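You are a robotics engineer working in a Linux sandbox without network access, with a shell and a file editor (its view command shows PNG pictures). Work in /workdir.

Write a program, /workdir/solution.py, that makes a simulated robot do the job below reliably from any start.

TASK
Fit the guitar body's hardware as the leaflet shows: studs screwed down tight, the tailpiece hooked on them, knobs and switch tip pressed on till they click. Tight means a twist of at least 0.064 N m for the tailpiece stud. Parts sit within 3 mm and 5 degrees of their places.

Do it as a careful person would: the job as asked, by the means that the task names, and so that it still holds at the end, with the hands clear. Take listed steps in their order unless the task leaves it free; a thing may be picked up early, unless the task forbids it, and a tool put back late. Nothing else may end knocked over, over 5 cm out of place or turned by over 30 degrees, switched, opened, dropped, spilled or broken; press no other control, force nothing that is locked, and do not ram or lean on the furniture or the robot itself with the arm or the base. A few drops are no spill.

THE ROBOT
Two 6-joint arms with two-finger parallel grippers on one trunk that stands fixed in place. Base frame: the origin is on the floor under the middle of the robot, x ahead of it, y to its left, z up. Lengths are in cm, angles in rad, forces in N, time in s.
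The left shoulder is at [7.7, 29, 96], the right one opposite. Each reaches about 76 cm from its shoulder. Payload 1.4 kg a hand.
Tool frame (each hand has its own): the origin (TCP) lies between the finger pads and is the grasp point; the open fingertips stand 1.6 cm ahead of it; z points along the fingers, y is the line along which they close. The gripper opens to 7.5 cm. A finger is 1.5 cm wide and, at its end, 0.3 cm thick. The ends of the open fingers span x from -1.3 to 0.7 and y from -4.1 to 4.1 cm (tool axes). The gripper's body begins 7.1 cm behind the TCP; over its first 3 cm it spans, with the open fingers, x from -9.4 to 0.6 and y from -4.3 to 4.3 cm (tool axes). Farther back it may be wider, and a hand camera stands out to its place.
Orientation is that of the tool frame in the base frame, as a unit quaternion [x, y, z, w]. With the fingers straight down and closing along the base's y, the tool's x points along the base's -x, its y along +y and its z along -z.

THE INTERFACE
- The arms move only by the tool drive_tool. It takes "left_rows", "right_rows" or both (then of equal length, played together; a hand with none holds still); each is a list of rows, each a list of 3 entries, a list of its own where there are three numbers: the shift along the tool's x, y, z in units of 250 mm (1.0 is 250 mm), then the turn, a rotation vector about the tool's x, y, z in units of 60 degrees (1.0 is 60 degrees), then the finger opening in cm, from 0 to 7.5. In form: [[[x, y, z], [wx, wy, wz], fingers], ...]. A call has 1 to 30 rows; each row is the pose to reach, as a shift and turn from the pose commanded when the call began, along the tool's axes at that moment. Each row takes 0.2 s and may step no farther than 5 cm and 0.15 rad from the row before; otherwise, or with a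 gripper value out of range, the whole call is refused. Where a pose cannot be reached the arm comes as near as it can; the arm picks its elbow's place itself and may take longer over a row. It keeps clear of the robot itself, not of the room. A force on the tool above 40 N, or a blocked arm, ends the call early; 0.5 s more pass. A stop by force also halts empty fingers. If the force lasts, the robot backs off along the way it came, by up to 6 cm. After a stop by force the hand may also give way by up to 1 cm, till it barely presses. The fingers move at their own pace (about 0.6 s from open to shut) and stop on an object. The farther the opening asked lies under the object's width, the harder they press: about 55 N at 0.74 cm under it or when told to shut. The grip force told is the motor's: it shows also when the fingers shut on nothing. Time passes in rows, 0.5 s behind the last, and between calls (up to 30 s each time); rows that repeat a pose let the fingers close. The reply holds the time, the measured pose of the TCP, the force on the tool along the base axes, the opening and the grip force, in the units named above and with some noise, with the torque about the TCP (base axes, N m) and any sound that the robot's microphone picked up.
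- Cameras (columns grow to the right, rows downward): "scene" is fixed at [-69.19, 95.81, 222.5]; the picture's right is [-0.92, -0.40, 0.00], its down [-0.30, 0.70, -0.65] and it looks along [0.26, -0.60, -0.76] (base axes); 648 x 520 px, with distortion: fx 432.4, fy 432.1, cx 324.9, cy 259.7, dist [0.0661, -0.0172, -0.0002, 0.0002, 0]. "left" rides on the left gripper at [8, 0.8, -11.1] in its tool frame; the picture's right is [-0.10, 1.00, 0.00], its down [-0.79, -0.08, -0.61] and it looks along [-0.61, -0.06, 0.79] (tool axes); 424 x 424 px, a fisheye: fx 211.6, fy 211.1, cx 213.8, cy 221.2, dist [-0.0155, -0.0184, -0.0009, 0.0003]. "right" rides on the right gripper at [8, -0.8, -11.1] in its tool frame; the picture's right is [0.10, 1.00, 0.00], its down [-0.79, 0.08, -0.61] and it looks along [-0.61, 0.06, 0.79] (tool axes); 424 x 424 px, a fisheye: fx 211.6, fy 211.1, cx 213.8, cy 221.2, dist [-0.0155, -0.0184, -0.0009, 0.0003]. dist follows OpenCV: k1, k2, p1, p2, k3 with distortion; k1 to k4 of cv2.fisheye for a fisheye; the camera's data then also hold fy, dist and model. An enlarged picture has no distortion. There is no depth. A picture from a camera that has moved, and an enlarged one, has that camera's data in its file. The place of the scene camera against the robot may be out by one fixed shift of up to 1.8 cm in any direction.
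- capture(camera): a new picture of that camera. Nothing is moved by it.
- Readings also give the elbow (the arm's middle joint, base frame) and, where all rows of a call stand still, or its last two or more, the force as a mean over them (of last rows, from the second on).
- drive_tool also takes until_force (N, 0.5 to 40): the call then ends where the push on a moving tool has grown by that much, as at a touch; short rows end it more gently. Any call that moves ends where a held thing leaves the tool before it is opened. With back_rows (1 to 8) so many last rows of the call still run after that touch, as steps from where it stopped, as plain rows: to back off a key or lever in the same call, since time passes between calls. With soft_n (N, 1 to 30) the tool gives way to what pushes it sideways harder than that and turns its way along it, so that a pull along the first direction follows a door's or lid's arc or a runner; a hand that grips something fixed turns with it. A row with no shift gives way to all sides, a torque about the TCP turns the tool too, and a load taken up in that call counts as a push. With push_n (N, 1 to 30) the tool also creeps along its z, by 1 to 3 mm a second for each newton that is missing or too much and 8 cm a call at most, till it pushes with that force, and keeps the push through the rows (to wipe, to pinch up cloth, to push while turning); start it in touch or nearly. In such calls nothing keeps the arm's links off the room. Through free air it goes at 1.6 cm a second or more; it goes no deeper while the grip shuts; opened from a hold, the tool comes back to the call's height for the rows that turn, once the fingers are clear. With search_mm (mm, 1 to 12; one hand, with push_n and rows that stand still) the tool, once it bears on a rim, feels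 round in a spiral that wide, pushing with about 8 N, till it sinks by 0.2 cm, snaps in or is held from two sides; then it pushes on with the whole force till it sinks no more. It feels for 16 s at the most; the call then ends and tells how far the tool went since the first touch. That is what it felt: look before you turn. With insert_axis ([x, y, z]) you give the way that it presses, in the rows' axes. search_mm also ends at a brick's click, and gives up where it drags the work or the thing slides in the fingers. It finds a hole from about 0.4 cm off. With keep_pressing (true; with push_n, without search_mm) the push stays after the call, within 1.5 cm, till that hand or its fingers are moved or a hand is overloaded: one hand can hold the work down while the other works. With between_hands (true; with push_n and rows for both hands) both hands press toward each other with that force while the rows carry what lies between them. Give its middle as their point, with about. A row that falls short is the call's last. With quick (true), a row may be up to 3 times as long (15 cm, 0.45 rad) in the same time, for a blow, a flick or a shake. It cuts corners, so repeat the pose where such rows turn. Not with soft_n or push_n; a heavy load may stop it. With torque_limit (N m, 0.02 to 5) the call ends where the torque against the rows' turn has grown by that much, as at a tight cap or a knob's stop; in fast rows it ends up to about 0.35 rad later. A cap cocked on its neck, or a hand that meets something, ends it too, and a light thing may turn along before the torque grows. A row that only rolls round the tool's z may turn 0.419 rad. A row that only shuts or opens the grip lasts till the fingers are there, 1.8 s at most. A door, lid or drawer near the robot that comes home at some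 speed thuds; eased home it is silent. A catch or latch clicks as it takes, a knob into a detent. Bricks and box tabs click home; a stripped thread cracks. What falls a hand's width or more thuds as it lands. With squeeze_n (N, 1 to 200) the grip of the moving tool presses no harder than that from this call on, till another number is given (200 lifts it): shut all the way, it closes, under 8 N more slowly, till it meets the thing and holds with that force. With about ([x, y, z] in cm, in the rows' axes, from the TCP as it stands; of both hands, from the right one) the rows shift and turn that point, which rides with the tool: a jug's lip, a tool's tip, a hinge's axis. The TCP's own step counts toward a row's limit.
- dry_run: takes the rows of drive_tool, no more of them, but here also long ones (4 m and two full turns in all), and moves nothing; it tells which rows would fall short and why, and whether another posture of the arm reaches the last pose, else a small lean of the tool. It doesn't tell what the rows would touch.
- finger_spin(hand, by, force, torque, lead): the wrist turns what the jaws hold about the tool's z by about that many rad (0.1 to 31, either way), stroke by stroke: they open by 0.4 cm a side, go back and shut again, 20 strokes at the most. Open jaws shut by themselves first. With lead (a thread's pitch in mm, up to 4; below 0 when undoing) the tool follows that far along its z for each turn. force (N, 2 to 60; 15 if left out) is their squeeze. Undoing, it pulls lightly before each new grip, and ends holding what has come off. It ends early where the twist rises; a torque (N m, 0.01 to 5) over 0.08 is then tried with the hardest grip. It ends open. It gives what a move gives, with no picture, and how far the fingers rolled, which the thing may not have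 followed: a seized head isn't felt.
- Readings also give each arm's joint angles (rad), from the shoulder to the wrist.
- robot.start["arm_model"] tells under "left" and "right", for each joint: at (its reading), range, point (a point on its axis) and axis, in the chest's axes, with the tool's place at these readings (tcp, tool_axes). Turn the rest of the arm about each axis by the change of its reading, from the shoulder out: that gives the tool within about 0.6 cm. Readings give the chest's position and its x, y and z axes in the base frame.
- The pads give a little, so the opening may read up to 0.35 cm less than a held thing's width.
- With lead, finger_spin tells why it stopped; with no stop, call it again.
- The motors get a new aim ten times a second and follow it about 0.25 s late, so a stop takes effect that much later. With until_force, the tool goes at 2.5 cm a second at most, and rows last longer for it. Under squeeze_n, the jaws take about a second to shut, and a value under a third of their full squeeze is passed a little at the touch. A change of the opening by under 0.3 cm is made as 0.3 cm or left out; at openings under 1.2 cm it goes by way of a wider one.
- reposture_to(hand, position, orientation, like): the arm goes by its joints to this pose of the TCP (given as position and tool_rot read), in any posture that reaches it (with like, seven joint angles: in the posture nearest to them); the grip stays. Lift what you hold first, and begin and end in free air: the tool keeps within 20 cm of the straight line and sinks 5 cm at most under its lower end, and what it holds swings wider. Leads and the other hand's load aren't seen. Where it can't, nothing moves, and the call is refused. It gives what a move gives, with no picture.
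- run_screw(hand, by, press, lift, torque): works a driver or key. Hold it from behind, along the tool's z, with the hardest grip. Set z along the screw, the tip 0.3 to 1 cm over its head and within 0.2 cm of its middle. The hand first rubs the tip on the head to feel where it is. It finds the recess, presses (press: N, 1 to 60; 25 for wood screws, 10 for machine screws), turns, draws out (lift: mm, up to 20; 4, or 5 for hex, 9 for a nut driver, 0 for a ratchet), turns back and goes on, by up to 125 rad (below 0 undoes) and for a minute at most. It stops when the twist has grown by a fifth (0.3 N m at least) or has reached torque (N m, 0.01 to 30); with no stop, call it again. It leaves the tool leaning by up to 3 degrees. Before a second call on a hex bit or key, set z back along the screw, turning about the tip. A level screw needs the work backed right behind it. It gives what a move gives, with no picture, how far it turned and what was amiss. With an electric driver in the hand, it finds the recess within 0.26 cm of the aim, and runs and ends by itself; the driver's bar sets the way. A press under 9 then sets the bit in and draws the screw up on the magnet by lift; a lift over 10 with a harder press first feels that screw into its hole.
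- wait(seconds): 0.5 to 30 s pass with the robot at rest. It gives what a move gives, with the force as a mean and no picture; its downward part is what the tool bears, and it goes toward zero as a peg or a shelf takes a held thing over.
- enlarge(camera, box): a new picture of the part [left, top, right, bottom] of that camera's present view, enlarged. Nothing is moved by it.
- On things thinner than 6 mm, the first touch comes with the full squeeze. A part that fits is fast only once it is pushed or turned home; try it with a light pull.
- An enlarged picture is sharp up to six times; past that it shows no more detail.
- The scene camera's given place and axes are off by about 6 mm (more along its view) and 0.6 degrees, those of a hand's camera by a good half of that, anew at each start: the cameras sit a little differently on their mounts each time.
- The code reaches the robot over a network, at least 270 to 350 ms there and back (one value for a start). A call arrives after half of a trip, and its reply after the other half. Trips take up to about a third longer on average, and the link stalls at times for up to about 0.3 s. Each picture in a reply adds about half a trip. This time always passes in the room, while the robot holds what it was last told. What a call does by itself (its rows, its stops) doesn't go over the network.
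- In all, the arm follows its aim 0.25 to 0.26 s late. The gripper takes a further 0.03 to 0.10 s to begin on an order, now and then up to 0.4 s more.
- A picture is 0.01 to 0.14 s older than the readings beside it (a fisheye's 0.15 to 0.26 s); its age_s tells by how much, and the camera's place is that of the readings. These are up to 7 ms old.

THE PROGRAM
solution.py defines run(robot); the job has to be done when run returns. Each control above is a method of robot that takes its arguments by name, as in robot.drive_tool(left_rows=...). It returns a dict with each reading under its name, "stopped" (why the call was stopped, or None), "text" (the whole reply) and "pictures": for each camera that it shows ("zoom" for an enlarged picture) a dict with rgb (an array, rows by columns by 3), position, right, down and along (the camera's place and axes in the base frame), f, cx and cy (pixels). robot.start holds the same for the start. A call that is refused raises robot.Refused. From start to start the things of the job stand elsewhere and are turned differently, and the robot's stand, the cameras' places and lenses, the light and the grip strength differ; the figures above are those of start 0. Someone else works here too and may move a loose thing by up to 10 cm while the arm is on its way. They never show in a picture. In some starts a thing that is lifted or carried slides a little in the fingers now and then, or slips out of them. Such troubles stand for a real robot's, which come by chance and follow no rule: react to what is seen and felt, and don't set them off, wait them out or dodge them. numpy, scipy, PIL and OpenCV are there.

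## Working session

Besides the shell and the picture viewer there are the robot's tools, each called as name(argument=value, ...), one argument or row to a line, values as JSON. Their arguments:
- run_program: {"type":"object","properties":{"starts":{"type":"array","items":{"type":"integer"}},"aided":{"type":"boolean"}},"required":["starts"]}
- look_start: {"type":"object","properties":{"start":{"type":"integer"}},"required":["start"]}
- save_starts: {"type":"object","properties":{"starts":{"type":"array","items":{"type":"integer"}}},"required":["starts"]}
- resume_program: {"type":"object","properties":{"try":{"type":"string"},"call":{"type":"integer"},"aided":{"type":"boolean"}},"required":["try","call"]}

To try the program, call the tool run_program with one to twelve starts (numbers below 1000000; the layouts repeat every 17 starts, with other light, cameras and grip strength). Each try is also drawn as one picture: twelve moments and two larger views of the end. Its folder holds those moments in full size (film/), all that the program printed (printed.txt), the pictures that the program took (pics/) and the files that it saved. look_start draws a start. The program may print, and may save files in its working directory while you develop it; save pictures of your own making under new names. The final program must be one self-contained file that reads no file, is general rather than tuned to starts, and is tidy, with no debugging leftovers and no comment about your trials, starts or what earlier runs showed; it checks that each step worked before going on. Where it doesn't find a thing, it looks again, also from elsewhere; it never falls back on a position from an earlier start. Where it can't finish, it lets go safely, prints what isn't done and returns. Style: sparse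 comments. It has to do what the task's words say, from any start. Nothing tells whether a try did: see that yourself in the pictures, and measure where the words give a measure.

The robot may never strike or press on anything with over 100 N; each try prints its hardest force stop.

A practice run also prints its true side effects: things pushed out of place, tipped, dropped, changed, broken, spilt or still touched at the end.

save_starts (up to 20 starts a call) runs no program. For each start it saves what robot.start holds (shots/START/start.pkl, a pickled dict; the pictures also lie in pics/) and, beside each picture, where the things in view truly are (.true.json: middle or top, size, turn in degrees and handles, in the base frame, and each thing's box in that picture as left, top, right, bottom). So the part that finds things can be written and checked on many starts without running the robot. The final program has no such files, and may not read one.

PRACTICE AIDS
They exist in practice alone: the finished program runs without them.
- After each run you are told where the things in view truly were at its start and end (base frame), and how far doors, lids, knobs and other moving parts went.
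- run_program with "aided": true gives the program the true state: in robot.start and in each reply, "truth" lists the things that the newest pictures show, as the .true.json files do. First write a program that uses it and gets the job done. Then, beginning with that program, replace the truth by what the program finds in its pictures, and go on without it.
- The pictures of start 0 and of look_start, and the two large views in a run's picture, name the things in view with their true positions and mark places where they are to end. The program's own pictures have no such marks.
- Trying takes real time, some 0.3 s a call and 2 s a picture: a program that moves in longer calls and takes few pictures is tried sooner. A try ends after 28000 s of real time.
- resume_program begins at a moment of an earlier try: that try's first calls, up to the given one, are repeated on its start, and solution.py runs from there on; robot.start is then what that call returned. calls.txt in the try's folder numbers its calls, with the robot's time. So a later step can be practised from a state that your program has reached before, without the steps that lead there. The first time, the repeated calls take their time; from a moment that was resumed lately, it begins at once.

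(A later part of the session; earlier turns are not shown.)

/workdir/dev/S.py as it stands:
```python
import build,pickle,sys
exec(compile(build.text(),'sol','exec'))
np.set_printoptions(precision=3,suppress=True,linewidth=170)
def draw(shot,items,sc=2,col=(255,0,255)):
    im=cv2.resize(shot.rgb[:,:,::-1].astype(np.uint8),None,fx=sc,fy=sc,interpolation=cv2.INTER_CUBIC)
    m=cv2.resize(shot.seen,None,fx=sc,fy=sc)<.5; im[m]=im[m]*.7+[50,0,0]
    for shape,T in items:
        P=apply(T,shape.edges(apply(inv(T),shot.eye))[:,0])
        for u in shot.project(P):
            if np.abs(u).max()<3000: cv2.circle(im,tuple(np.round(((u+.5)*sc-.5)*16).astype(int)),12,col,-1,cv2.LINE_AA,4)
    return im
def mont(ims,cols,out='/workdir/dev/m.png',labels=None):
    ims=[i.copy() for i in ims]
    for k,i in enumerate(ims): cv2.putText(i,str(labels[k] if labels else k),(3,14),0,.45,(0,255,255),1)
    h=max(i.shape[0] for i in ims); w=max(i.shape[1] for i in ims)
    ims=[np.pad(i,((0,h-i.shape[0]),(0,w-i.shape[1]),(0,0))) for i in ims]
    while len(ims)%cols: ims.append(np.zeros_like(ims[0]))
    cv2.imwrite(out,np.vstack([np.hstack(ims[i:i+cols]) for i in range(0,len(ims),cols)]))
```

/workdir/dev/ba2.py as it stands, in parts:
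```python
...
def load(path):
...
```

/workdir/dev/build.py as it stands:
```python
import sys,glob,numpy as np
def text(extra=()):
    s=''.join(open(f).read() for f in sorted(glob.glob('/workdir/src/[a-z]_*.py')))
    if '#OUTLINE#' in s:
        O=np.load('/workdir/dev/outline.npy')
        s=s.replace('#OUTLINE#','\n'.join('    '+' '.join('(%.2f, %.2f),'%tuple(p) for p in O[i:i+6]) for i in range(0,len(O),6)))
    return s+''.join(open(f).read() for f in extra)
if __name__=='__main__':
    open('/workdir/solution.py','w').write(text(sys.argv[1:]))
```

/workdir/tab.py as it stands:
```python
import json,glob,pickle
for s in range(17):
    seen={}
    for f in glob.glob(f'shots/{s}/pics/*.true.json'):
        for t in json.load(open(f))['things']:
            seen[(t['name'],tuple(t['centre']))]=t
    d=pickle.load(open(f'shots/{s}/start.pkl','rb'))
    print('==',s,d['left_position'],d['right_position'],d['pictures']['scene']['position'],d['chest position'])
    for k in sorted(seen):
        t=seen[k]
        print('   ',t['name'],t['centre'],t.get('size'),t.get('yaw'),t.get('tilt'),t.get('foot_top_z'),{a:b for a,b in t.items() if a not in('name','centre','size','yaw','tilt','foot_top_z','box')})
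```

View /workdir/start0/pics/000_scene.png

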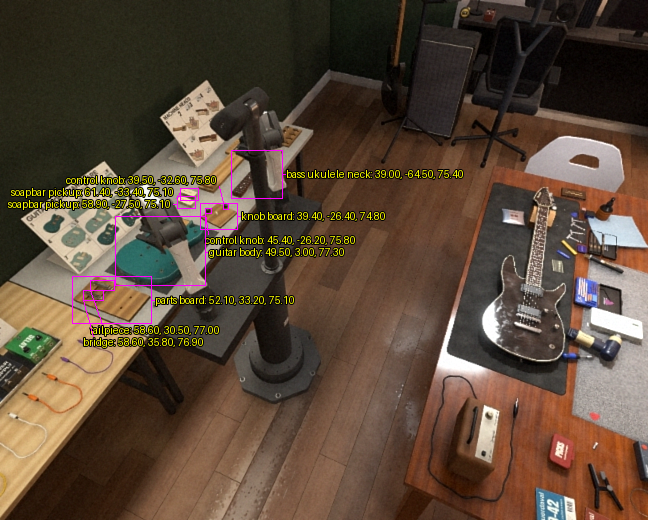

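```bash
cd /workdir && python3 tab.py | head -150; ls runs/005_start1/pics | head -80; cat solution.py | tail -80
```

```text
== 0 [30.59, 12.75, 97.21] [24.78, -47.73, 96.75] [-69.19  95.81 222.5 ] [0.01, 0.0, 96.0]
    bass ukulele neck [39.0, -64.5, 75.4] [44.6, 8.2, 2.8] -90.0 0 [74.0, 76.8] {}
    bridge [58.6, 35.8, 76.9] [1.4, 8.7, 1.2] -89.0 0 [76.3, 77.5] {}
    control knob [39.5, -32.6, 75.8] [2.5, 2.4, 1.6] -110.0 0 [75.0, 76.6] {}
    control knob [45.4, -26.2, 75.8] [2.5, 2.4, 1.6] 41.0 0 [75.0, 76.6] {}
    guitar body [49.5, 3.0, 77.3] [38.0, 30.0, 6.1] -90.0 0 [74.2, 80.3] {}
    knob board [39.4, -26.4, 74.8] [12.5, 12.5, 1.7] -99.0 0 [74.0, 75.7] {}
    parts board [52.1, 33.2, 75.1] [13.0, 27.0, 2.3] -89.0 0 [74.0, 76.3] {}
    soapbar pickup [58.9, -27.5, 75.1] [3.5, 8.6, 2.3] -95.0 0 [74.0, 76.3] {}
    soapbar pickup [61.4, -33.4, 75.1] [3.5, 8.6, 2.3] 89.0 0 [74.0, 76.3] {}
    tailpiece [58.6, 30.5, 77.0] [1.7, 10.2, 1.4] -89.0 0 [76.3, 77.7] {}
    tailpiece stud [34.5, 29.4, 74.6] [1.3, 1.3, 2.2] 113.0 90 [74.0, 75.3] {}
== 1 [26.07, 8.02, 100.66] [34.11, -19.79, 97.01] [-26.29  64.   209.51] [-0.01, -0.01, 95.98]
    bridge [41.5, 29.5, 76.9] [1.4, 8.7, 1.2] -90.0 0 [76.3, 77.5] {}
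    control knob [20.1, -29.7, 75.8] [2.5, 2.4, 1.6] -39.0 0 [75.0, 76.6] {}
    control knob [30.0, -36.2, 75.4] [2.5, 2.4, 1.6] 64.0 40 [73.7, 77.1] {}
    control knob [41.1, -28.6, 74.8] [2.5, 2.4, 1.6] -173.0 0 [74.0, 75.6] {}
    guitar body [34.5, -2.0, 77.3] [38.0, 30.0, 6.1] -90.0 0 [74.2, 80.3] {}
    knob board [23.4, -29.4, 74.8] [12.5, 12.5, 1.7] -89.0 0 [74.0, 75.7] {}
    leaflet [69.3, 4.1, 87.3] [42.0, 19.3, 26.5] -94.0 0 [74.0, 100.5] {}
    parts board [35.0, 27.0, 75.1] [13.0, 27.0, 2.3] -90.0 0 [74.0, 76.3] {}
    soapbar pickup [50.7, -27.2, 75.1] [3.5, 8.6, 2.3] 137.0 0 [74.0, 76.3] {}
    soapbar pickup [63.1, -24.6, 75.1] [3.5, 8.6, 2.3] 21.0 0 [74.0, 76.3] {}
    switch tip [40.4, -22.8, 74.4] [1.0, 1.0, 1.8] 96.0 85 [73.8, 75.1] {}
    tailpiece [41.5, 24.1, 77.0] [1.7, 10.2, 1.4] -90.0 0 [76.3, 77.7] {}
    tailpiece stud [26.8, 34.4, 74.6] [1.3, 1.3, 2.2] -17.0 90 [74.0, 75.3] {}
    tailpiece stud [54.8, 18.3, 74.6] [1.3, 1.3, 2.2] 78.0 90 [74.0, 75.3] {}
== 2 [27.33, 0.18, 97.31] [30.11, -25.33, 96.95] [-107.67 -230.43  210.12] [0.0, 0.02, 95.99]
    bridge [46.5, 29.5, 76.9] [1.4, 8.7, 1.2] -90.0 0 [76.3, 77.5] {}
    control knob [21.5, -28.2, 74.8] [2.5, 2.4, 1.6] 9.0 0 [74.0, 75.6] {}
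    control knob [21.6, -37.1, 74.8] [2.5, 2.4, 1.6] -108.0 0 [74.0, 75.6] {}
    control knob [37.3, -45.7, 74.8] [2.5, 2.4, 1.6] 35.0 0 [74.0, 75.6] {}
    guitar body [39.5, -2.0, 77.3] [38.0, 30.0, 6.1] -90.0 0 [74.2, 80.3] {}
    knob board [31.5, -31.5, 74.8] [12.5, 12.5, 1.7] -90.0 0 [74.0, 75.7] {}
    parts board [40.0, 27.0, 75.1] [13.0, 27.0, 2.3] -90.0 0 [74.0, 76.3] {}
    soapbar pickup [44.7, -28.7, 75.1] [3.5, 8.6, 2.3] -94.0 0 [74.0, 76.3] {}
    soapbar pickup [48.0, -35.2, 75.1] [3.5, 8.6, 2.3] -94.0 0 [74.0, 76.3] {}
    tailpiece [46.5, 24.1, 77.0] [1.7, 10.2, 1.4] -90.0 0 [76.3, 77.7] {}
    tailpiece stud [22.8, 22.2, 74.6] [1.3, 1.3, 2.2] 99.0 90 [74.0, 75.3] {}
== 3 [32.22, 9.11, 97.04] [33.58, -20.66, 96.98] [ -21.17 -156.43  185.71] [-0.01, 0.01, 96.01]
    bridge [38.1, 33.9, 76.9] [1.4, 8.7, 1.2] -87.0 0 [76.3, 77.5] {}
    control knob [49.6, -36.4, 74.8] [2.5, 2.4, 1.6] -123.0 0 [74.0, 75.6] {}
    control knob [50.2, -29.5, 74.8] [2.5, 2.4, 1.6] 76.0 0 [74.0, 75.6] {}
    control knob [51.7, -19.1, 74.8] [2.5, 2.4, 1.6] 104.0 0 [74.0, 75.6] {}
    guitar body [34.5, 3.0, 77.3] [38.0, 30.0, 6.1] -90.0 0 [74.2, 80.3] {}
    knob board [26.5, -26.5, 74.8] [12.5, 12.5, 1.7] -90.0 0 [74.0, 75.7] {}
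    leaflet [68.5, -7.3, 87.3] [42.0, 19.3, 26.5] -82.0 0 [74.0, 100.5] {}
    parts board [31.7, 31.0, 75.1] [13.0, 27.0, 2.3] -87.0 0 [74.0, 76.3] {}
    soapbar pickup [38.5, -21.5, 75.1] [3.5, 8.6, 2.3] -47.0 0 [74.0, 76.3] {}
    soapbar pickup [40.2, -29.3, 75.1] [3.5, 8.6, 2.3] 94.0 0 [74.0, 76.3] {}
    switch tip [36.6, -34.2, 74.4] [1.0, 1.0, 1.8] -30.0 85 [73.8, 75.1] {}
    tailpiece [38.4, 28.6, 77.0] [1.7, 10.2, 1.4] -87.0 0 [76.3, 77.7] {}
    tailpiece stud [49.9, 28.5, 74.6] [1.3, 1.3, 2.2] -12.0 90 [74.0, 75.3] {}
    tailpiece stud [52.4, 16.3, 74.6] [1.3, 1.3, 2.2] -98.0 90 [74.0, 75.3] {}
== 4 [33.17, 21.7, 96.98] [28.15, -43.8, 99.7] [-130.73   96.44  205.28] [-0.01, 0.0, 95.99]
    bass ukulele neck [29.0, -54.5, 75.4] [44.6, 8.2, 2.8] -90.0 0 [74.0, 76.8] {}
    bridge [43.6, 46.1, 76.9] [1.4, 8.7, 1.2] -89.0 0 [76.3, 77.5] {}
    control knob [28.0, -20.7, 75.8] [2.5, 2.4, 1.6] 164.0 0 [75.0, 76.6] {}
    control knob [40.8, -12.9, 74.8] [2.5, 2.4, 1.6] 20.0 0 [74.0, 75.6] {}
    control knob [53.3, -26.1, 74.8] [2.5, 2.4, 1.6] 36.0 0 [74.0, 75.6] {}
    guitar body [39.5, 13.0, 77.3] [38.0, 30.0, 6.1] -90.0 0 [74.2, 80.3] {}
    knob board [29.1, -18.6, 74.8] [12.5, 12.5, 1.7] -104.0 0 [74.0, 75.7] {}
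    leaflet [69.8, 5.6, 87.3] [42.0, 19.3, 26.5] -91.0 0 [74.0, 100.5] {}
    parts board [37.1, 43.5, 75.1] [13.0, 27.0, 2.3] -89.0 0 [74.0, 76.3] {}
    soapbar pickup [43.8, -23.6, 75.1] [3.5, 8.6, 2.3] -70.0 0 [74.0, 76.3] {}
    soapbar pickup [49.0, -12.2, 75.1] [3.5, 8.6, 2.3] -64.0 0 [74.0, 76.3] {}
    switch tip [29.9, -8.9, 74.4] [1.0, 1.0, 1.8] -101.0 85 [73.8, 75.1] {}
    tailpiece [43.6, 40.7, 77.0] [1.7, 10.2, 1.4] -89.0 0 [76.3, 77.7] {}
== 5 [26.15, 46.3, 101.52] [31.25, -10.95, 97.08] [-108.09   79.12  229.22] [0.0, -0.01, 96.0]
    bridge [47.2, 38.3, 76.9] [1.4, 8.7, 1.2] -90.0 0 [76.3, 77.5] {}
    control knob [26.8, -28.6, 75.3] [2.5, 2.4, 1.6] -173.0 33 [74.0, 76.7] {}
    control knob [35.1, -33.8, 74.8] [2.5, 2.4, 1.6] 88.0 0 [74.0, 75.6] {}
    control knob [43.1, -15.2, 74.8] [2.5, 2.4, 1.6] 59.0 0 [74.0, 75.6] {}
    guitar body [39.5, 8.0, 77.3] [38.0, 30.0, 6.1] -90.0 0 [74.2, 80.3] {}
    knob board [30.4, -20.9, 74.8] [12.5, 12.5, 1.7] -84.0 0 [74.0, 75.7] {}
    orange patch plug [38.6, 73.5, 74.7] [1.3, 1.3, 7.3] -90.0 90 [74.0, 75.3] {}
    parts board [40.7, 35.8, 75.1] [13.0, 27.0, 2.3] -90.0 0 [74.0, 76.3] {}
    purple power lead [28.7, 62.5, 74.3] None None None None {'corners': [[36.5, 58.5, 74.6], [36.5, 66.5, 74.6], [23.6, 65.0, 74.2], [24.5, 58.4, 74.2]], 'top_z': 74.6}
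    purple power plug [38.5, 58.5, 74.6] [1.1, 1.1, 4.5] -90.0 90 [74.0, 75.1] {}
    purple power plug [38.5, 66.5, 74.6] [1.1, 1.1, 4.5] -90.0 90 [74.0, 75.1] {}
    soapbar pickup [47.6, -25.2, 75.1] [3.5, 8.6, 2.3] 29.0 0 [74.0, 76.3] {}
    soapbar pickup [57.4, -28.3, 75.1] [3.5, 8.6, 2.3] -42.0 0 [74.0, 76.3] {}
    switch tip [28.0, -33.8, 74.4] [1.0, 1.0, 1.8] -87.0 85 [73.8, 75.1] {}
    tailpiece [47.2, 33.0, 77.0] [1.7, 10.2, 1.4] -90.0 0 [76.3, 77.7] {}
    tailpiece stud [29.4, 45.5, 74.6] [1.3, 1.3, 2.2] 0.0 90 [74.0, 75.3] {}
== 6 [24.89, 47.57, 96.69] [27.21, -44.7, 96.74] [ -4.09  82.78 201.92] [0.0, 0.0, 95.99]
    bass ukulele neck [34.0, -54.5, 75.4] [44.6, 8.2, 2.8] -90.0 0 [74.0, 76.8] {}
    bridge [53.8, 44.7, 76.9] [1.4, 8.7, 1.2] -90.0 0 [76.3, 77.5] {}
    control knob [26.3, -13.3, 74.8] [2.5, 2.4, 1.6] -99.0 0 [74.0, 75.6] {}
    control knob [30.8, -27.6, 74.8] [2.5, 2.4, 1.6] -28.0 0 [74.0, 75.6] {}
    control knob [57.1, -20.9, 74.8] [2.5, 2.4, 1.6] -115.0 0 [74.0, 75.6] {}
    guitar body [44.5, 13.0, 77.3] [38.0, 30.0, 6.1] -90.0 0 [74.2, 80.3] {}
    knob board [36.5, -16.5, 74.8] [12.5, 12.5, 1.7] -90.0 0 [74.0, 75.7] {}
    orange patch plug [43.6, 78.5, 74.7] [1.3, 1.3, 7.3] -90.0 90 [74.0, 75.3] {}
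    parts board [47.3, 42.2, 75.1] [13.0, 27.0, 2.3] -90.0 0 [74.0, 76.3] {}
    purple power lead [33.7, 67.5, 74.3] None None None None {'corners': [[41.5, 63.5, 74.6], [41.5, 71.5, 74.6], [28.6, 70.0, 74.2], [29.5, 63.4, 74.2]], 'top_z': 74.6}
    purple power plug [43.5, 63.5, 74.6] [1.1, 1.1, 4.5] -90.0 90 [74.0, 75.1] {}
    purple power plug [43.5, 71.5, 74.6] [1.1, 1.1, 4.5] -90.0 90 [74.0, 75.1] {}
    soapbar pickup [48.7, -13.1, 75.1] [3.5, 8.6, 2.3] 44.0 0 [74.0, 76.3] {}
    soapbar pickup [60.6, -10.7, 75.1] [3.5, 8.6, 2.3] -96.0 0 [74.0, 76.3] {}
    tailpiece [53.8, 39.4, 77.0] [1.7, 10.2, 1.4] -90.0 0 [76.3, 77.7] {}
    tailpiece stud [28.8, 44.7, 74.6] [1.3, 1.3, 2.2] 27.0 90 [74.0, 75.3] {}
== 7 [26.41, 7.55, 96.94] [24.64, -47.5, 99.96] [-38.27  58.8  218.61] [-0.01, -0.02, 95.99]
    bass ukulele neck [39.0, -64.5, 75.4] [44.6, 8.2, 2.8] -90.0 0 [74.0, 76.8] {}
    bridge [56.5, 34.5, 76.9] [1.4, 8.7, 1.2] -90.0 0 [76.3, 77.5] {}
    control knob [32.6, -26.5, 75.8] [2.5, 2.4, 1.6] -108.0 0 [75.0, 76.6] {}
    control knob [42.1, -36.8, 75.8] [2.5, 2.4, 1.6] 175.0 0 [75.0, 76.6] {}
    control knob [57.6, -35.4, 74.8] [2.5, 2.4, 1.6] 18.0 0 [74.0, 75.6] {}
    guitar body [49.5, 3.0, 77.3] [38.0, 30.0, 6.1] -90.0 0 [74.2, 80.3] {}
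    knob board [37.4, -30.2, 74.8] [12.5, 12.5, 1.7] -99.0 0 [74.0, 75.7] {}
    parts board [50.0, 32.0, 75.1] [13.0, 27.0, 2.3] -90.0 0 [74.0, 76.3] {}
    soapbar pickup [53.7, -20.2, 75.1] [3.5, 8.6, 2.3] -81.0 0 [74.0, 76.3] {}
    soapbar pickup [64.0, -25.7, 75.1] [3.5, 8.6, 2.3] -36.0 0 [74.0, 76.3] {}
    tailpiece [56.5, 29.1, 77.0] [1.7, 10.2, 1.4] -90.0 0 [76.3, 77.7] {}
    tailpiece stud [31.5, 35.6, 74.6] [1.3, 1.3, 2.2] -41.0 90 [74.0, 75.3] {}
    tailpiece stud [32.5, 26.4, 74.6] [1.3, 1.3, 2.2] 38.0 90 [74.0, 75.3] {}
== 8 [27.26, 1.79, 97.27] [26.33, -29.41, 96.91] [ -96.61 -228.52  216.63] [0.01, 0.01, 96.01]
    bridge [45.1, 23.3, 76.9] [1.4, 8.7, 1.2] -90.0 0 [76.3, 77.5] {}
    control knob [25.6, -47.7, 74.8] [2.5, 2.4, 1.6] 162.0 0 [74.0, 75.6] {}
    control knob [30.1, -41.8, 75.8] [2.5, 2.4, 1.6] 125.0 0 [75.0, 76.6] {}
    control knob [36.5, -39.8, 74.8] [2.5, 2.4, 1.6] -110.0 0 [74.0, 75.6] {}
    guitar body [34.5, -7.0, 77.3] [38.0, 30.0, 6.1] -90.0 0 [74.2, 80.3] {}
    knob board [23.7, -37.6, 74.8] [12.5, 12.5, 1.7] -83.0 0 [74.0, 75.7] {}
    leaflet [67.8, -11.2, 87.3] [42.0, 19.3, 26.5] -97.0 0 [74.0, 100.5] {}
    parts board [38.6, 20.8, 75.1] [13.0, 27.0, 2.3] -90.0 0 [74.0, 76.3] {}
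    soapbar pickup [46.0, -30.0, 75.1] [3.5, 8.6, 2.3] -84.0 0 [74.0, 76.3] {}
    soapbar pickup [50.0, -41.5, 75.1] [3.5, 8.6, 2.3] -29.0 0 [74.0, 76.3] {}
    switch tip [22.9, -45.0, 74.4] [1.0, 1.0, 1.8] 82.0 85 [73.8, 75.1] {}
    tailpiece [45.1, 18.0, 77.0] [1.7, 10.2, 1.4] -90.0 0 [76.3, 77.7] {}
    tailpiece stud [21.1, 20.1, 74.6] [1.3, 1.3, 2.2] 104.0 90 [74.0, 75.3] {}
    tailpiece stud [46.4, 30.1, 74.6] [1.3, 1.3, 2.2] 26.0 90 [74.0, 75.3] {}
== 9 [30.72, 12.45, 100.05] [27.25, -44.65, 96.83] [-63.67 115.17 209.39] [0.01, -0.0, 96.01]
    bass ukulele neck [39.0, -59.5, 75.4] [44.6, 8.2, 2.8] -90.0 0 [74.0, 76.8] {}
    bridge [56.5, 39.5, 76.9] [1.4, 8.7, 1.2] -90.0 0 [76.3, 77.5] {}
    control knob [39.0, -20.3, 75.8] [2.5, 2.4, 1.6] 28.0 0 [75.0, 76.6] {}
    control knob [42.9, -18.4, 75.8] [2.5, 2.4, 1.6] 89.0 0 [75.0, 76.6] {}
    guitar body [49.5, 8.0, 77.3] [38.0, 30.0, 6.1] -90.0 0 [74.2, 80.3] {}
    knob board [38.8, -21.4, 74.8] [12.5, 12.5, 1.7] -62.0 0 [74.0, 75.7] {}
    parts board [50.0, 37.0, 75.1] [13.0, 27.0, 2.3] -90.0 0 [74.0, 76.3] {}
    soapbar pickup [53.7, -19.6, 75.1] [3.5, 8.6, 2.3] 35.0 0 [74.0, 76.3] {}
    soapbar pickup [73.7, -18.2, 75.1] [3.5, 8.6, 2.3] 108.0 0 [74.0, 76.3] {}
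    tailpiece [56.5, 34.1, 77.0] [1.7, 10.2, 1.4] -90.0 0 [76.3, 77.7] {}
    tailpiece stud [31.6, 34.1, 74.6] [1.3, 1.3, 2.2] -104.0 90 [74.0, 75.3] {}
== 10 [33.81, 20.21, 97.0] [28.37, -42.34, 96.47] [-27.18  73.26 212.87] [-0.0, 0.0, 96.0]
    bass ukulele neck [29.0, -54.5, 75.4] [44.6, 8.2, 2.8] -90.0 0 [74.0, 76.8] {}
    bridge [46.3, 42.9, 76.9] [1.4, 8.7, 1.2] -90.0 0 [76.3, 77.5] {}
    control knob [36.0, -17.3, 75.8] [2.5, 2.4, 1.6] -18.0 0 [75.0, 76.6] {}
    control knob [52.1, -19.8, 74.8] [2.5, 2.4, 1.6] 102.0 0 [74.0, 75.6] {}
    control knob [58.3, -18.0, 74.8] [2.5, 2.4, 1.6] 60.0 0 [74.0, 75.6] {}
    guitar body [39.5, 13.0, 77.3] [38.0, 30.0, 6.1] -90.0 0 [74.2, 80.3] {}
000_left.json
000_left.png
000_right.json
000_right.png
000_scene.json
000_scene.png
005_zoom.json
005_zoom.png
006_zoom.json
006_zoom.png
007_zoom.json
007_zoom.png
008_zoom.json
008_zoom.png
009_zoom.json
009_zoom.png
010_zoom.json
010_zoom.png
011_zoom.json
011_zoom.png
012_zoom.json
012_zoom.png
013_zoom.json
013_zoom.png
017_left.json
017_left.png
018_zoom.json
018_zoom.png
019_zoom.json
019_zoom.png
020_zoom.json
020_zoom.png
021_zoom.json
021_zoom.png
025_left.json
025_left.png
026_zoom.json
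026_zoom.png
030_zoom.json
030_zoom.png
034_zoom.json
034_zoom.png
040_right.json
040_right.png
042_zoom.json
042_zoom.png
043_zoom.json
043_zoom.png
044_zoom.json
044_zoom.png
045_zoom.json
045_zoom.png
048_zoom.json
048_zoom.png
052_zoom.json
052_zoom.png
        s.robot, s.side, s.grip = robot, side, 7.5
        s.kin = Kin(robot.start['arm_model'][side]) if 'arm_model' in robot.start else None
        s.take(robot.start); s.play = np.zeros(6); s.qc = s.q.copy()
        c = robot.start['pictures'][side]; s.cam = c
        s.mount = inv(s.T) @ pose(c['position'], Rot.from_matrix(np.array([c['right'], c['down'], c['along']]).T).as_matrix())
    def take(s, r):
        s.r = r; s.q = np.array(r[s.side + '_joint angles'])[J6]; s.T = s.kin.fk(s.q)
        s.f = np.array(r[s.side + '_force'], float); s.w = r[s.side + '_gripper_width']
        return r
    def run(s, qs, hold=0, comp=0.85, **kw):
        play, last, cmd = s.play.copy(), s.q, [s.q + s.play]
        mid, half = (HI + LO) / 2, (HI - LO) / 2
        for q in qs:
            d = q - last; go = np.abs(d) > 0.001
            edge = mid + np.sign(d) * half
            new = np.where(go, play + comp * (edge - play), play)
            if len(cmd) > 1: new = np.where(go & (np.sign(d) == sg), play, new)
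            sg = np.where(go, np.sign(d), sg if len(cmd) > 1 else 0)
            play = new; last = np.where(go, q, last)
            a, b = cmd[-1], last + play
            D = inv(s.kin.fk(a)) @ s.kin.fk(b)
            n = int(max(np.linalg.norm(D[:3, 3]) / 4.5, np.linalg.norm(lg(D[:3, :3])) / 0.135)) + 1
            cmd += [a + (b - a) * k / n for k in range(1, n + 1)]
        cmd += [cmd[-1]] * hold
        while len(cmd) > 1:
            part, cmd = cmd[:31], cmd[30:]
            Ti = inv(s.kin.fk(part[0])); Ds = [Ti @ s.kin.fk(c) for c in part[1:]]
            Rs = [lg(D[:3, :3]) for D in Ds]
            rows = [[list(D[:3, 3] / 25), list(w / np.radians(60)), s.grip] for D, w in zip(Ds, Rs)]
            q0 = s.q
            r = s.take(s.robot.drive_tool(**{s.side + '_rows': rows}, **kw))
            s.qc = s.kin.ik(s.kin.fk(s.qc) @ Ds[-1], s.qc + part[-1] - part[0])
            extra = [l for l in r['text'].split('\n') if not l.startswith(('left_', 'right_', 'chest', 't:', 'left joints', 'right joints'))]
            if extra: print(extra)
            TR.append(dict(side=s.side, q0=q0, q=s.q, want=last, cmd=part[-1], qc=s.qc, n=len(rows), t=r['t'], f=s.f))
        s.play = np.clip(part[-1] - s.q, LO, HI)
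        return r
    def line(s, T, step=3.0, turn=0.09, **kw):
        d, w = T[:3, 3] - s.T[:3, 3], lg(T[:3, :3] @ s.T[:3, :3].T)
        n = int(max(np.linalg.norm(d) / step, np.linalg.norm(w) / turn)) + 1
        qs = [s.q]
        for k in range(1, n + 1): qs.append(s.kin.ik(pose(s.T[:3, 3] + d * k / n, rv(w * k / n) @ s.T[:3, :3]), qs[-1]))
        return s.run(qs[1:], **kw)
    def joint(s, T, **kw):
        q = s.kin.solve(T)
        if q is None: return None
        n = int(max(np.linalg.norm(T[:3, 3] - s.T[:3, 3]) / 3.5, np.abs(q - s.q).max() / 0.1)) + 1
        return s.run([s.q + (q - s.q) * k / n for k in range(1, n + 1)], **kw)
    def err(s, T): return np.r_[s.T[:3, 3] - T[:3, 3], np.degrees(lg(s.T[:3, :3] @ T[:3, :3].T))]
    def pix(s, P):
        C = s.cam; X = (inv(s.T @ s.mount) @ np.r_[P, 1])[:3]
        th = np.arctan2(np.hypot(X[0], X[1]), X[2]); k = C['dist']
        d = th * (1 + k[0] * th**2 + k[1] * th**4 + k[2] * th**6 + k[3] * th**8) / np.hypot(X[0], X[1])
        return np.array([C['f'] * d * X[0] + C['cx'], C['fy'] * d * X[1] + C['cy']])
    def zoom(s, P, half): return s.zbox(s.pix(P), half)
    def zbox(s, u, half):
        box = [int(max(0, u[0] - half)), int(max(0, u[1] - half)), int(min(423, u[0] + half)), int(min(423, u[1] + half))]
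        return s.robot.enlarge(camera=s.side, box=box)['pictures']['zoom']
    def snap(s): return s.robot.capture(camera=s.side)['pictures'][s.side]
def run(robot):
    L, R = Arm(robot, 'left'), Arm(robot, 'right')
    B=np.array([t['centre'] for t in robot.start['truth'] if t['name']=='guitar body'][0]); B[2]=78.4
    V=[]
    def rec(A,z,tag): V.append(dict(tag=tag,side=A.side,q=A.q,qc=A.qc,T=A.T,pic=z,B=B,mount=A.mount,qL=L.q,qcL=L.qc,w=A.w,wL=L.w))
    R.joint(pose([30,-35,98],DOWN))
    L.joint(pose(B+[0,8,8],DOWN),hold=3)
    for w in (7.5,5,2.5,1.3,0):
        L.grip=w; L.run([L.q],hold=6); rec(L,L.snap(),'own'); rec(L,L.zbox((214,215),70 if w>3 else 25),'own')
    L.grip=2.5; L.run([L.q],hold=4)
    T=pose(B+[0,-6,9],rz(88)@ry(-45)@DOWN); print(R.kin.solve(T))
    R.joint(T,hold=4); rec(R,R.snap(),'side'); rec(R,R.zoom(L.T[:3,3]+[0,0,5],70),'side'); rec(R,R.zoom(L.T[:3,3],25),'side')
    L.joint(pose(B+[0,10,8],rz(-90)@DOWN),hold=4); rec(L,L.snap(),'own');rec(R,R.snap(),'side'); rec(R,R.zoom(L.T[:3,3]+[0,0,5],70),'side'); rec(R,R.zoom(L.T[:3,3],25),'side')
    L.joint(pose([30,40,98],DOWN))
    R.grip=7.5
    for P,yaw in (([-3.7,4.2,.7],60),([-9.45,1.85,.7],60),([-4.1,8.8,0],60),([-9.1,-13.1,.7],40),([0,-9.2,0],0)):
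        for tilt,dy in ((-35,0),(-10,-30)):
            Rm=rz(yaw+dy)@ry(tilt)@DOWN; T=pose(B+P+[0,0,4]-rz(yaw+dy)@[2,0,0],Rm)
            if R.joint(pose(T[:3,3]+[0,0,2],Rm)) is None: continue
            R.line(T,hold=5); rec(R,R.snap(),'det'); rec(R,R.zoom(B+P,30),'det')
    pickle.dump((V,robot.start['arm_model'],TR),open('V.pkl','wb'))Exception ignored on flushing sys.stdout:
BrokenPipeError: [Errno 32] Broken pipe
```

```bash
cd /workdir && cat dev/mt.py; ls runs/005_start1/pics/*.png | wc -l; ls runs/005_start1/pics/*.png | tr '\n' ' '; python3 dev/mt.py dev/m.png 5 0.75 $(ls runs/005_start1/pics/*zoom.png | head -25)
```

```text
import sys,cv2,numpy as np,glob
# usage: mt.py out cols scale files...
out,cols,sc=sys.argv[1],int(sys.argv[2]),float(sys.argv[3]); fs=sys.argv[4:]
ims=[]
for f in fs:
    im=cv2.imread(f); im=cv2.resize(im,None,fx=sc,fy=sc,interpolation=cv2.INTER_CUBIC if sc>1 else cv2.INTER_AREA)
    cv2.putText(im,f.split('/')[-1][:-4],(3,14),0,0.45,(0,255,255),1); ims.append(im)
h=max(i.shape[0] for i in ims); w=max(i.shape[1] for i in ims)
ims=[np.pad(i,((0,h-i.shape[0]),(0,w-i.shape[1]),(0,0))) for i in ims]
while len(ims)%cols: ims.append(np.zeros_like(ims[0]))
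cv2.imwrite(out,np.vstack([np.hstack(ims[i:i+cols]) for i in range(0,len(ims),cols)]))
28
runs/005_start1/pics/000_left.png runs/005_start1/pics/000_right.png runs/005_start1/pics/000_scene.png runs/005_start1/pics/005_zoom.png runs/005_start1/pics/006_zoom.png runs/005_start1/pics/007_zoom.png runs/005_start1/pics/008_zoom.png runs/005_start1/pics/009_zoom.png runs/005_start1/pics/010_zoom.png runs/005_start1/pics/011_zoom.png runs/005_start1/pics/012_zoom.png runs/005_start1/pics/013_zoom.png runs/005_start1/pics/017_left.png runs/005_start1/pics/018_zoom.png runs/005_start1/pics/019_zoom.png runs/005_start1/pics/020_zoom.png runs/005_start1/pics/021_zoom.png runs/005_start1/pics/025_left.png runs/005_start1/pics/026_zoom.png runs/005_start1/pics/030_zoom.png runs/005_start1/pics/034_zoom.png runs/005_start1/pics/040_right.png runs/005_start1/pics/042_zoom.png runs/005_start1/pics/043_zoom.png runs/005_start1/pics/044_zoom.png runs/005_start1/pics/045_zoom.png runs/005_start1/pics/048_zoom.png runs/005_start1/pics/052_zoom.png 
```

View /workdir/dev/m.png

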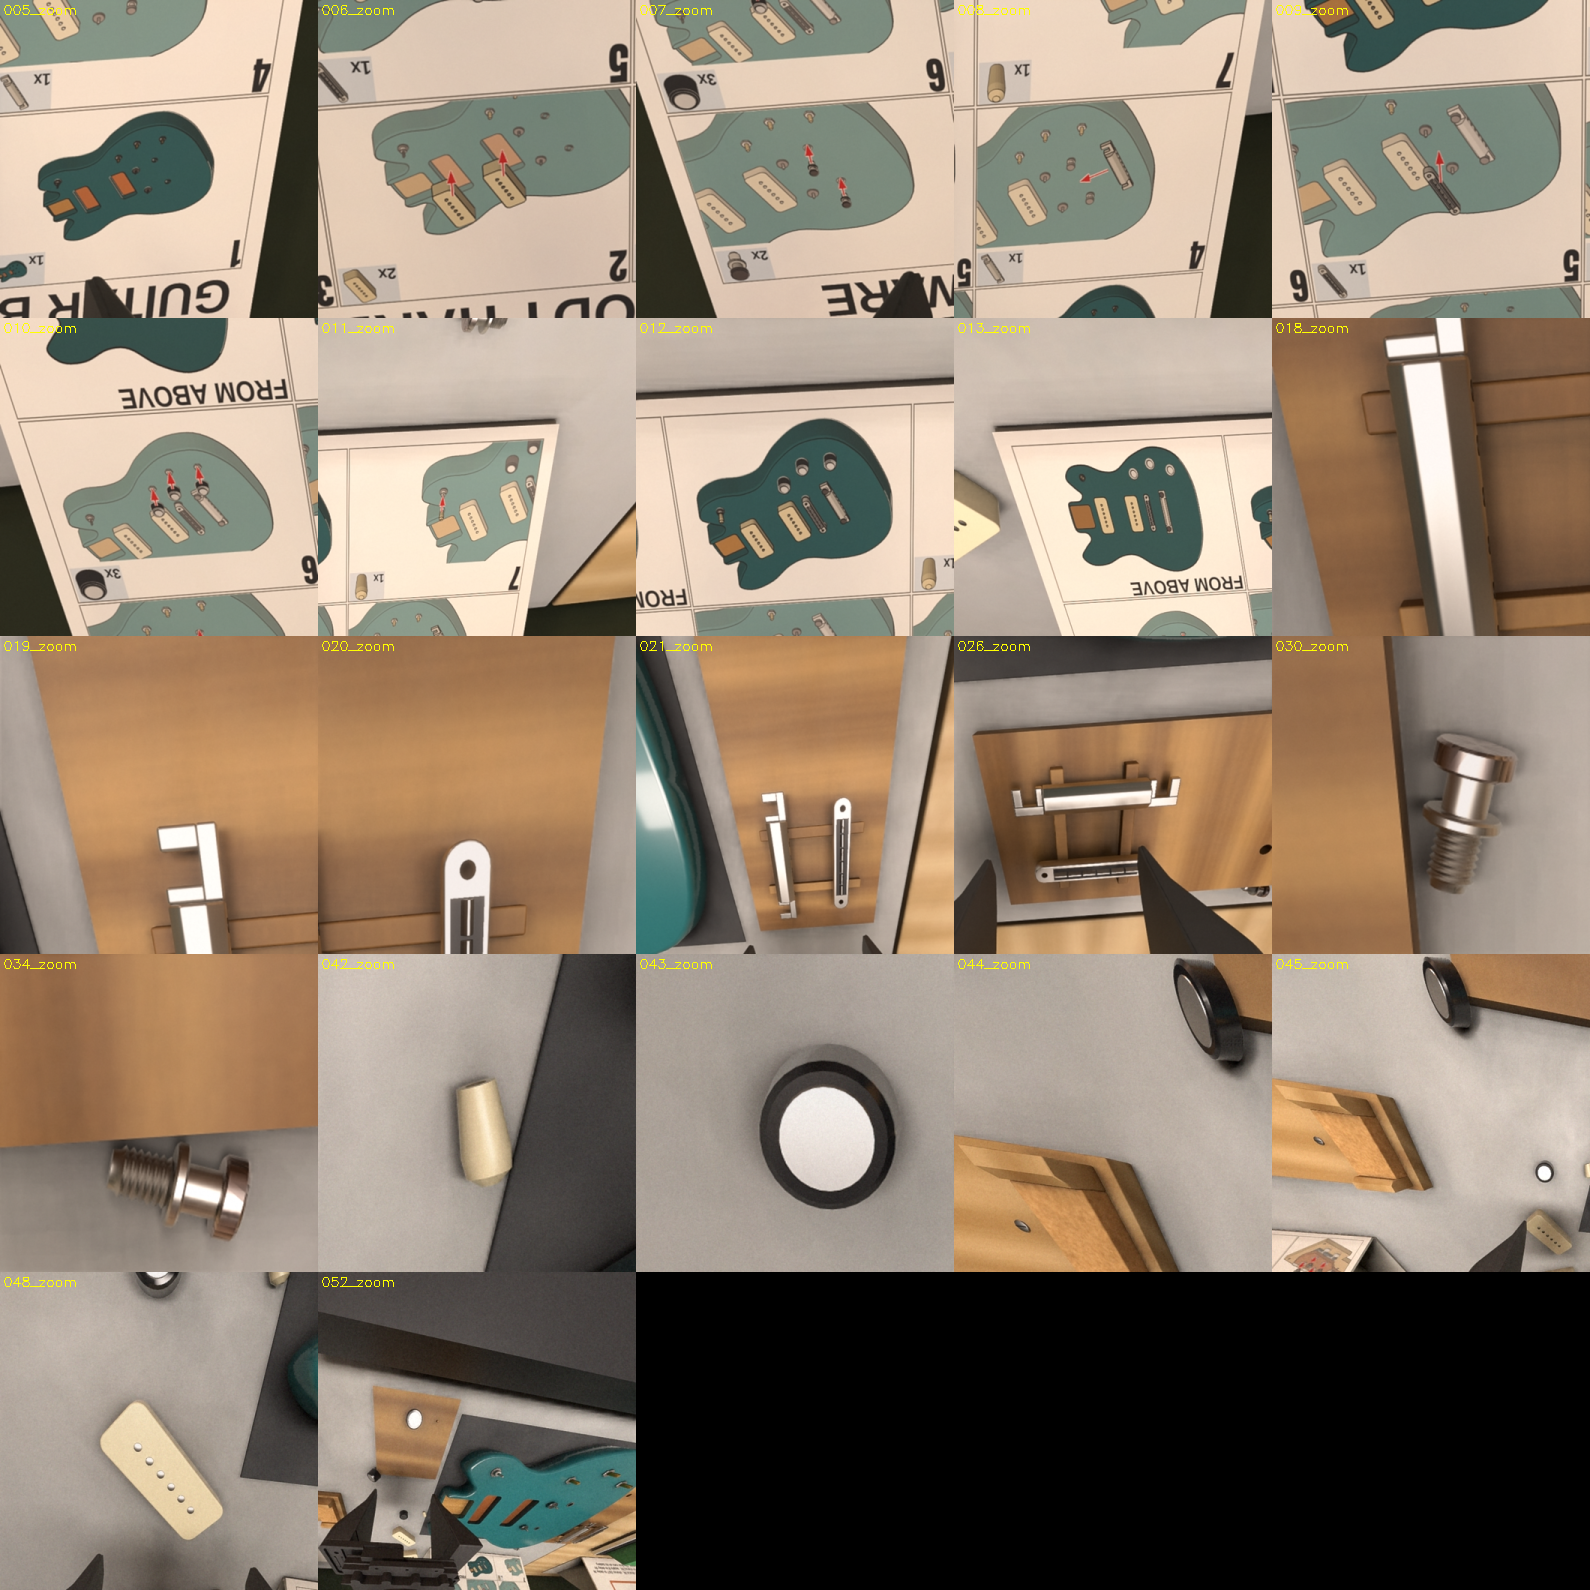

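```bash
cd /workdir/dev && cat > t1.py <<'E'
from S import *
V,m,TR=pickle.load(open('../runs/009_start2/V.pkl','rb'))
ims=[];lab=[]
for i,v in enumerate(V):
    if v['tag'] in('own','side'):
        ims.append(v['pic']['rgb'][:,:,::-1].copy()); lab.append(f"{i} {v['tag']} {v['w']}")
mont(ims,5,labels=lab)
print(V[0]['pic'].keys()); print(V[0]['mount'])
E
python3 t1.py
```

```text
dict_keys(['position', 'right', 'down', 'along', 'f', 'cx', 'cy', 'fy', 'dist', 'model', 'age_s', 'rgb'])
[[ -0.098  -0.787  -0.609   8.132]
 [  0.995  -0.078  -0.059   0.781]
 [ -0.001  -0.612   0.791 -11.057]
 [  0.      0.      0.      1.   ]]
```

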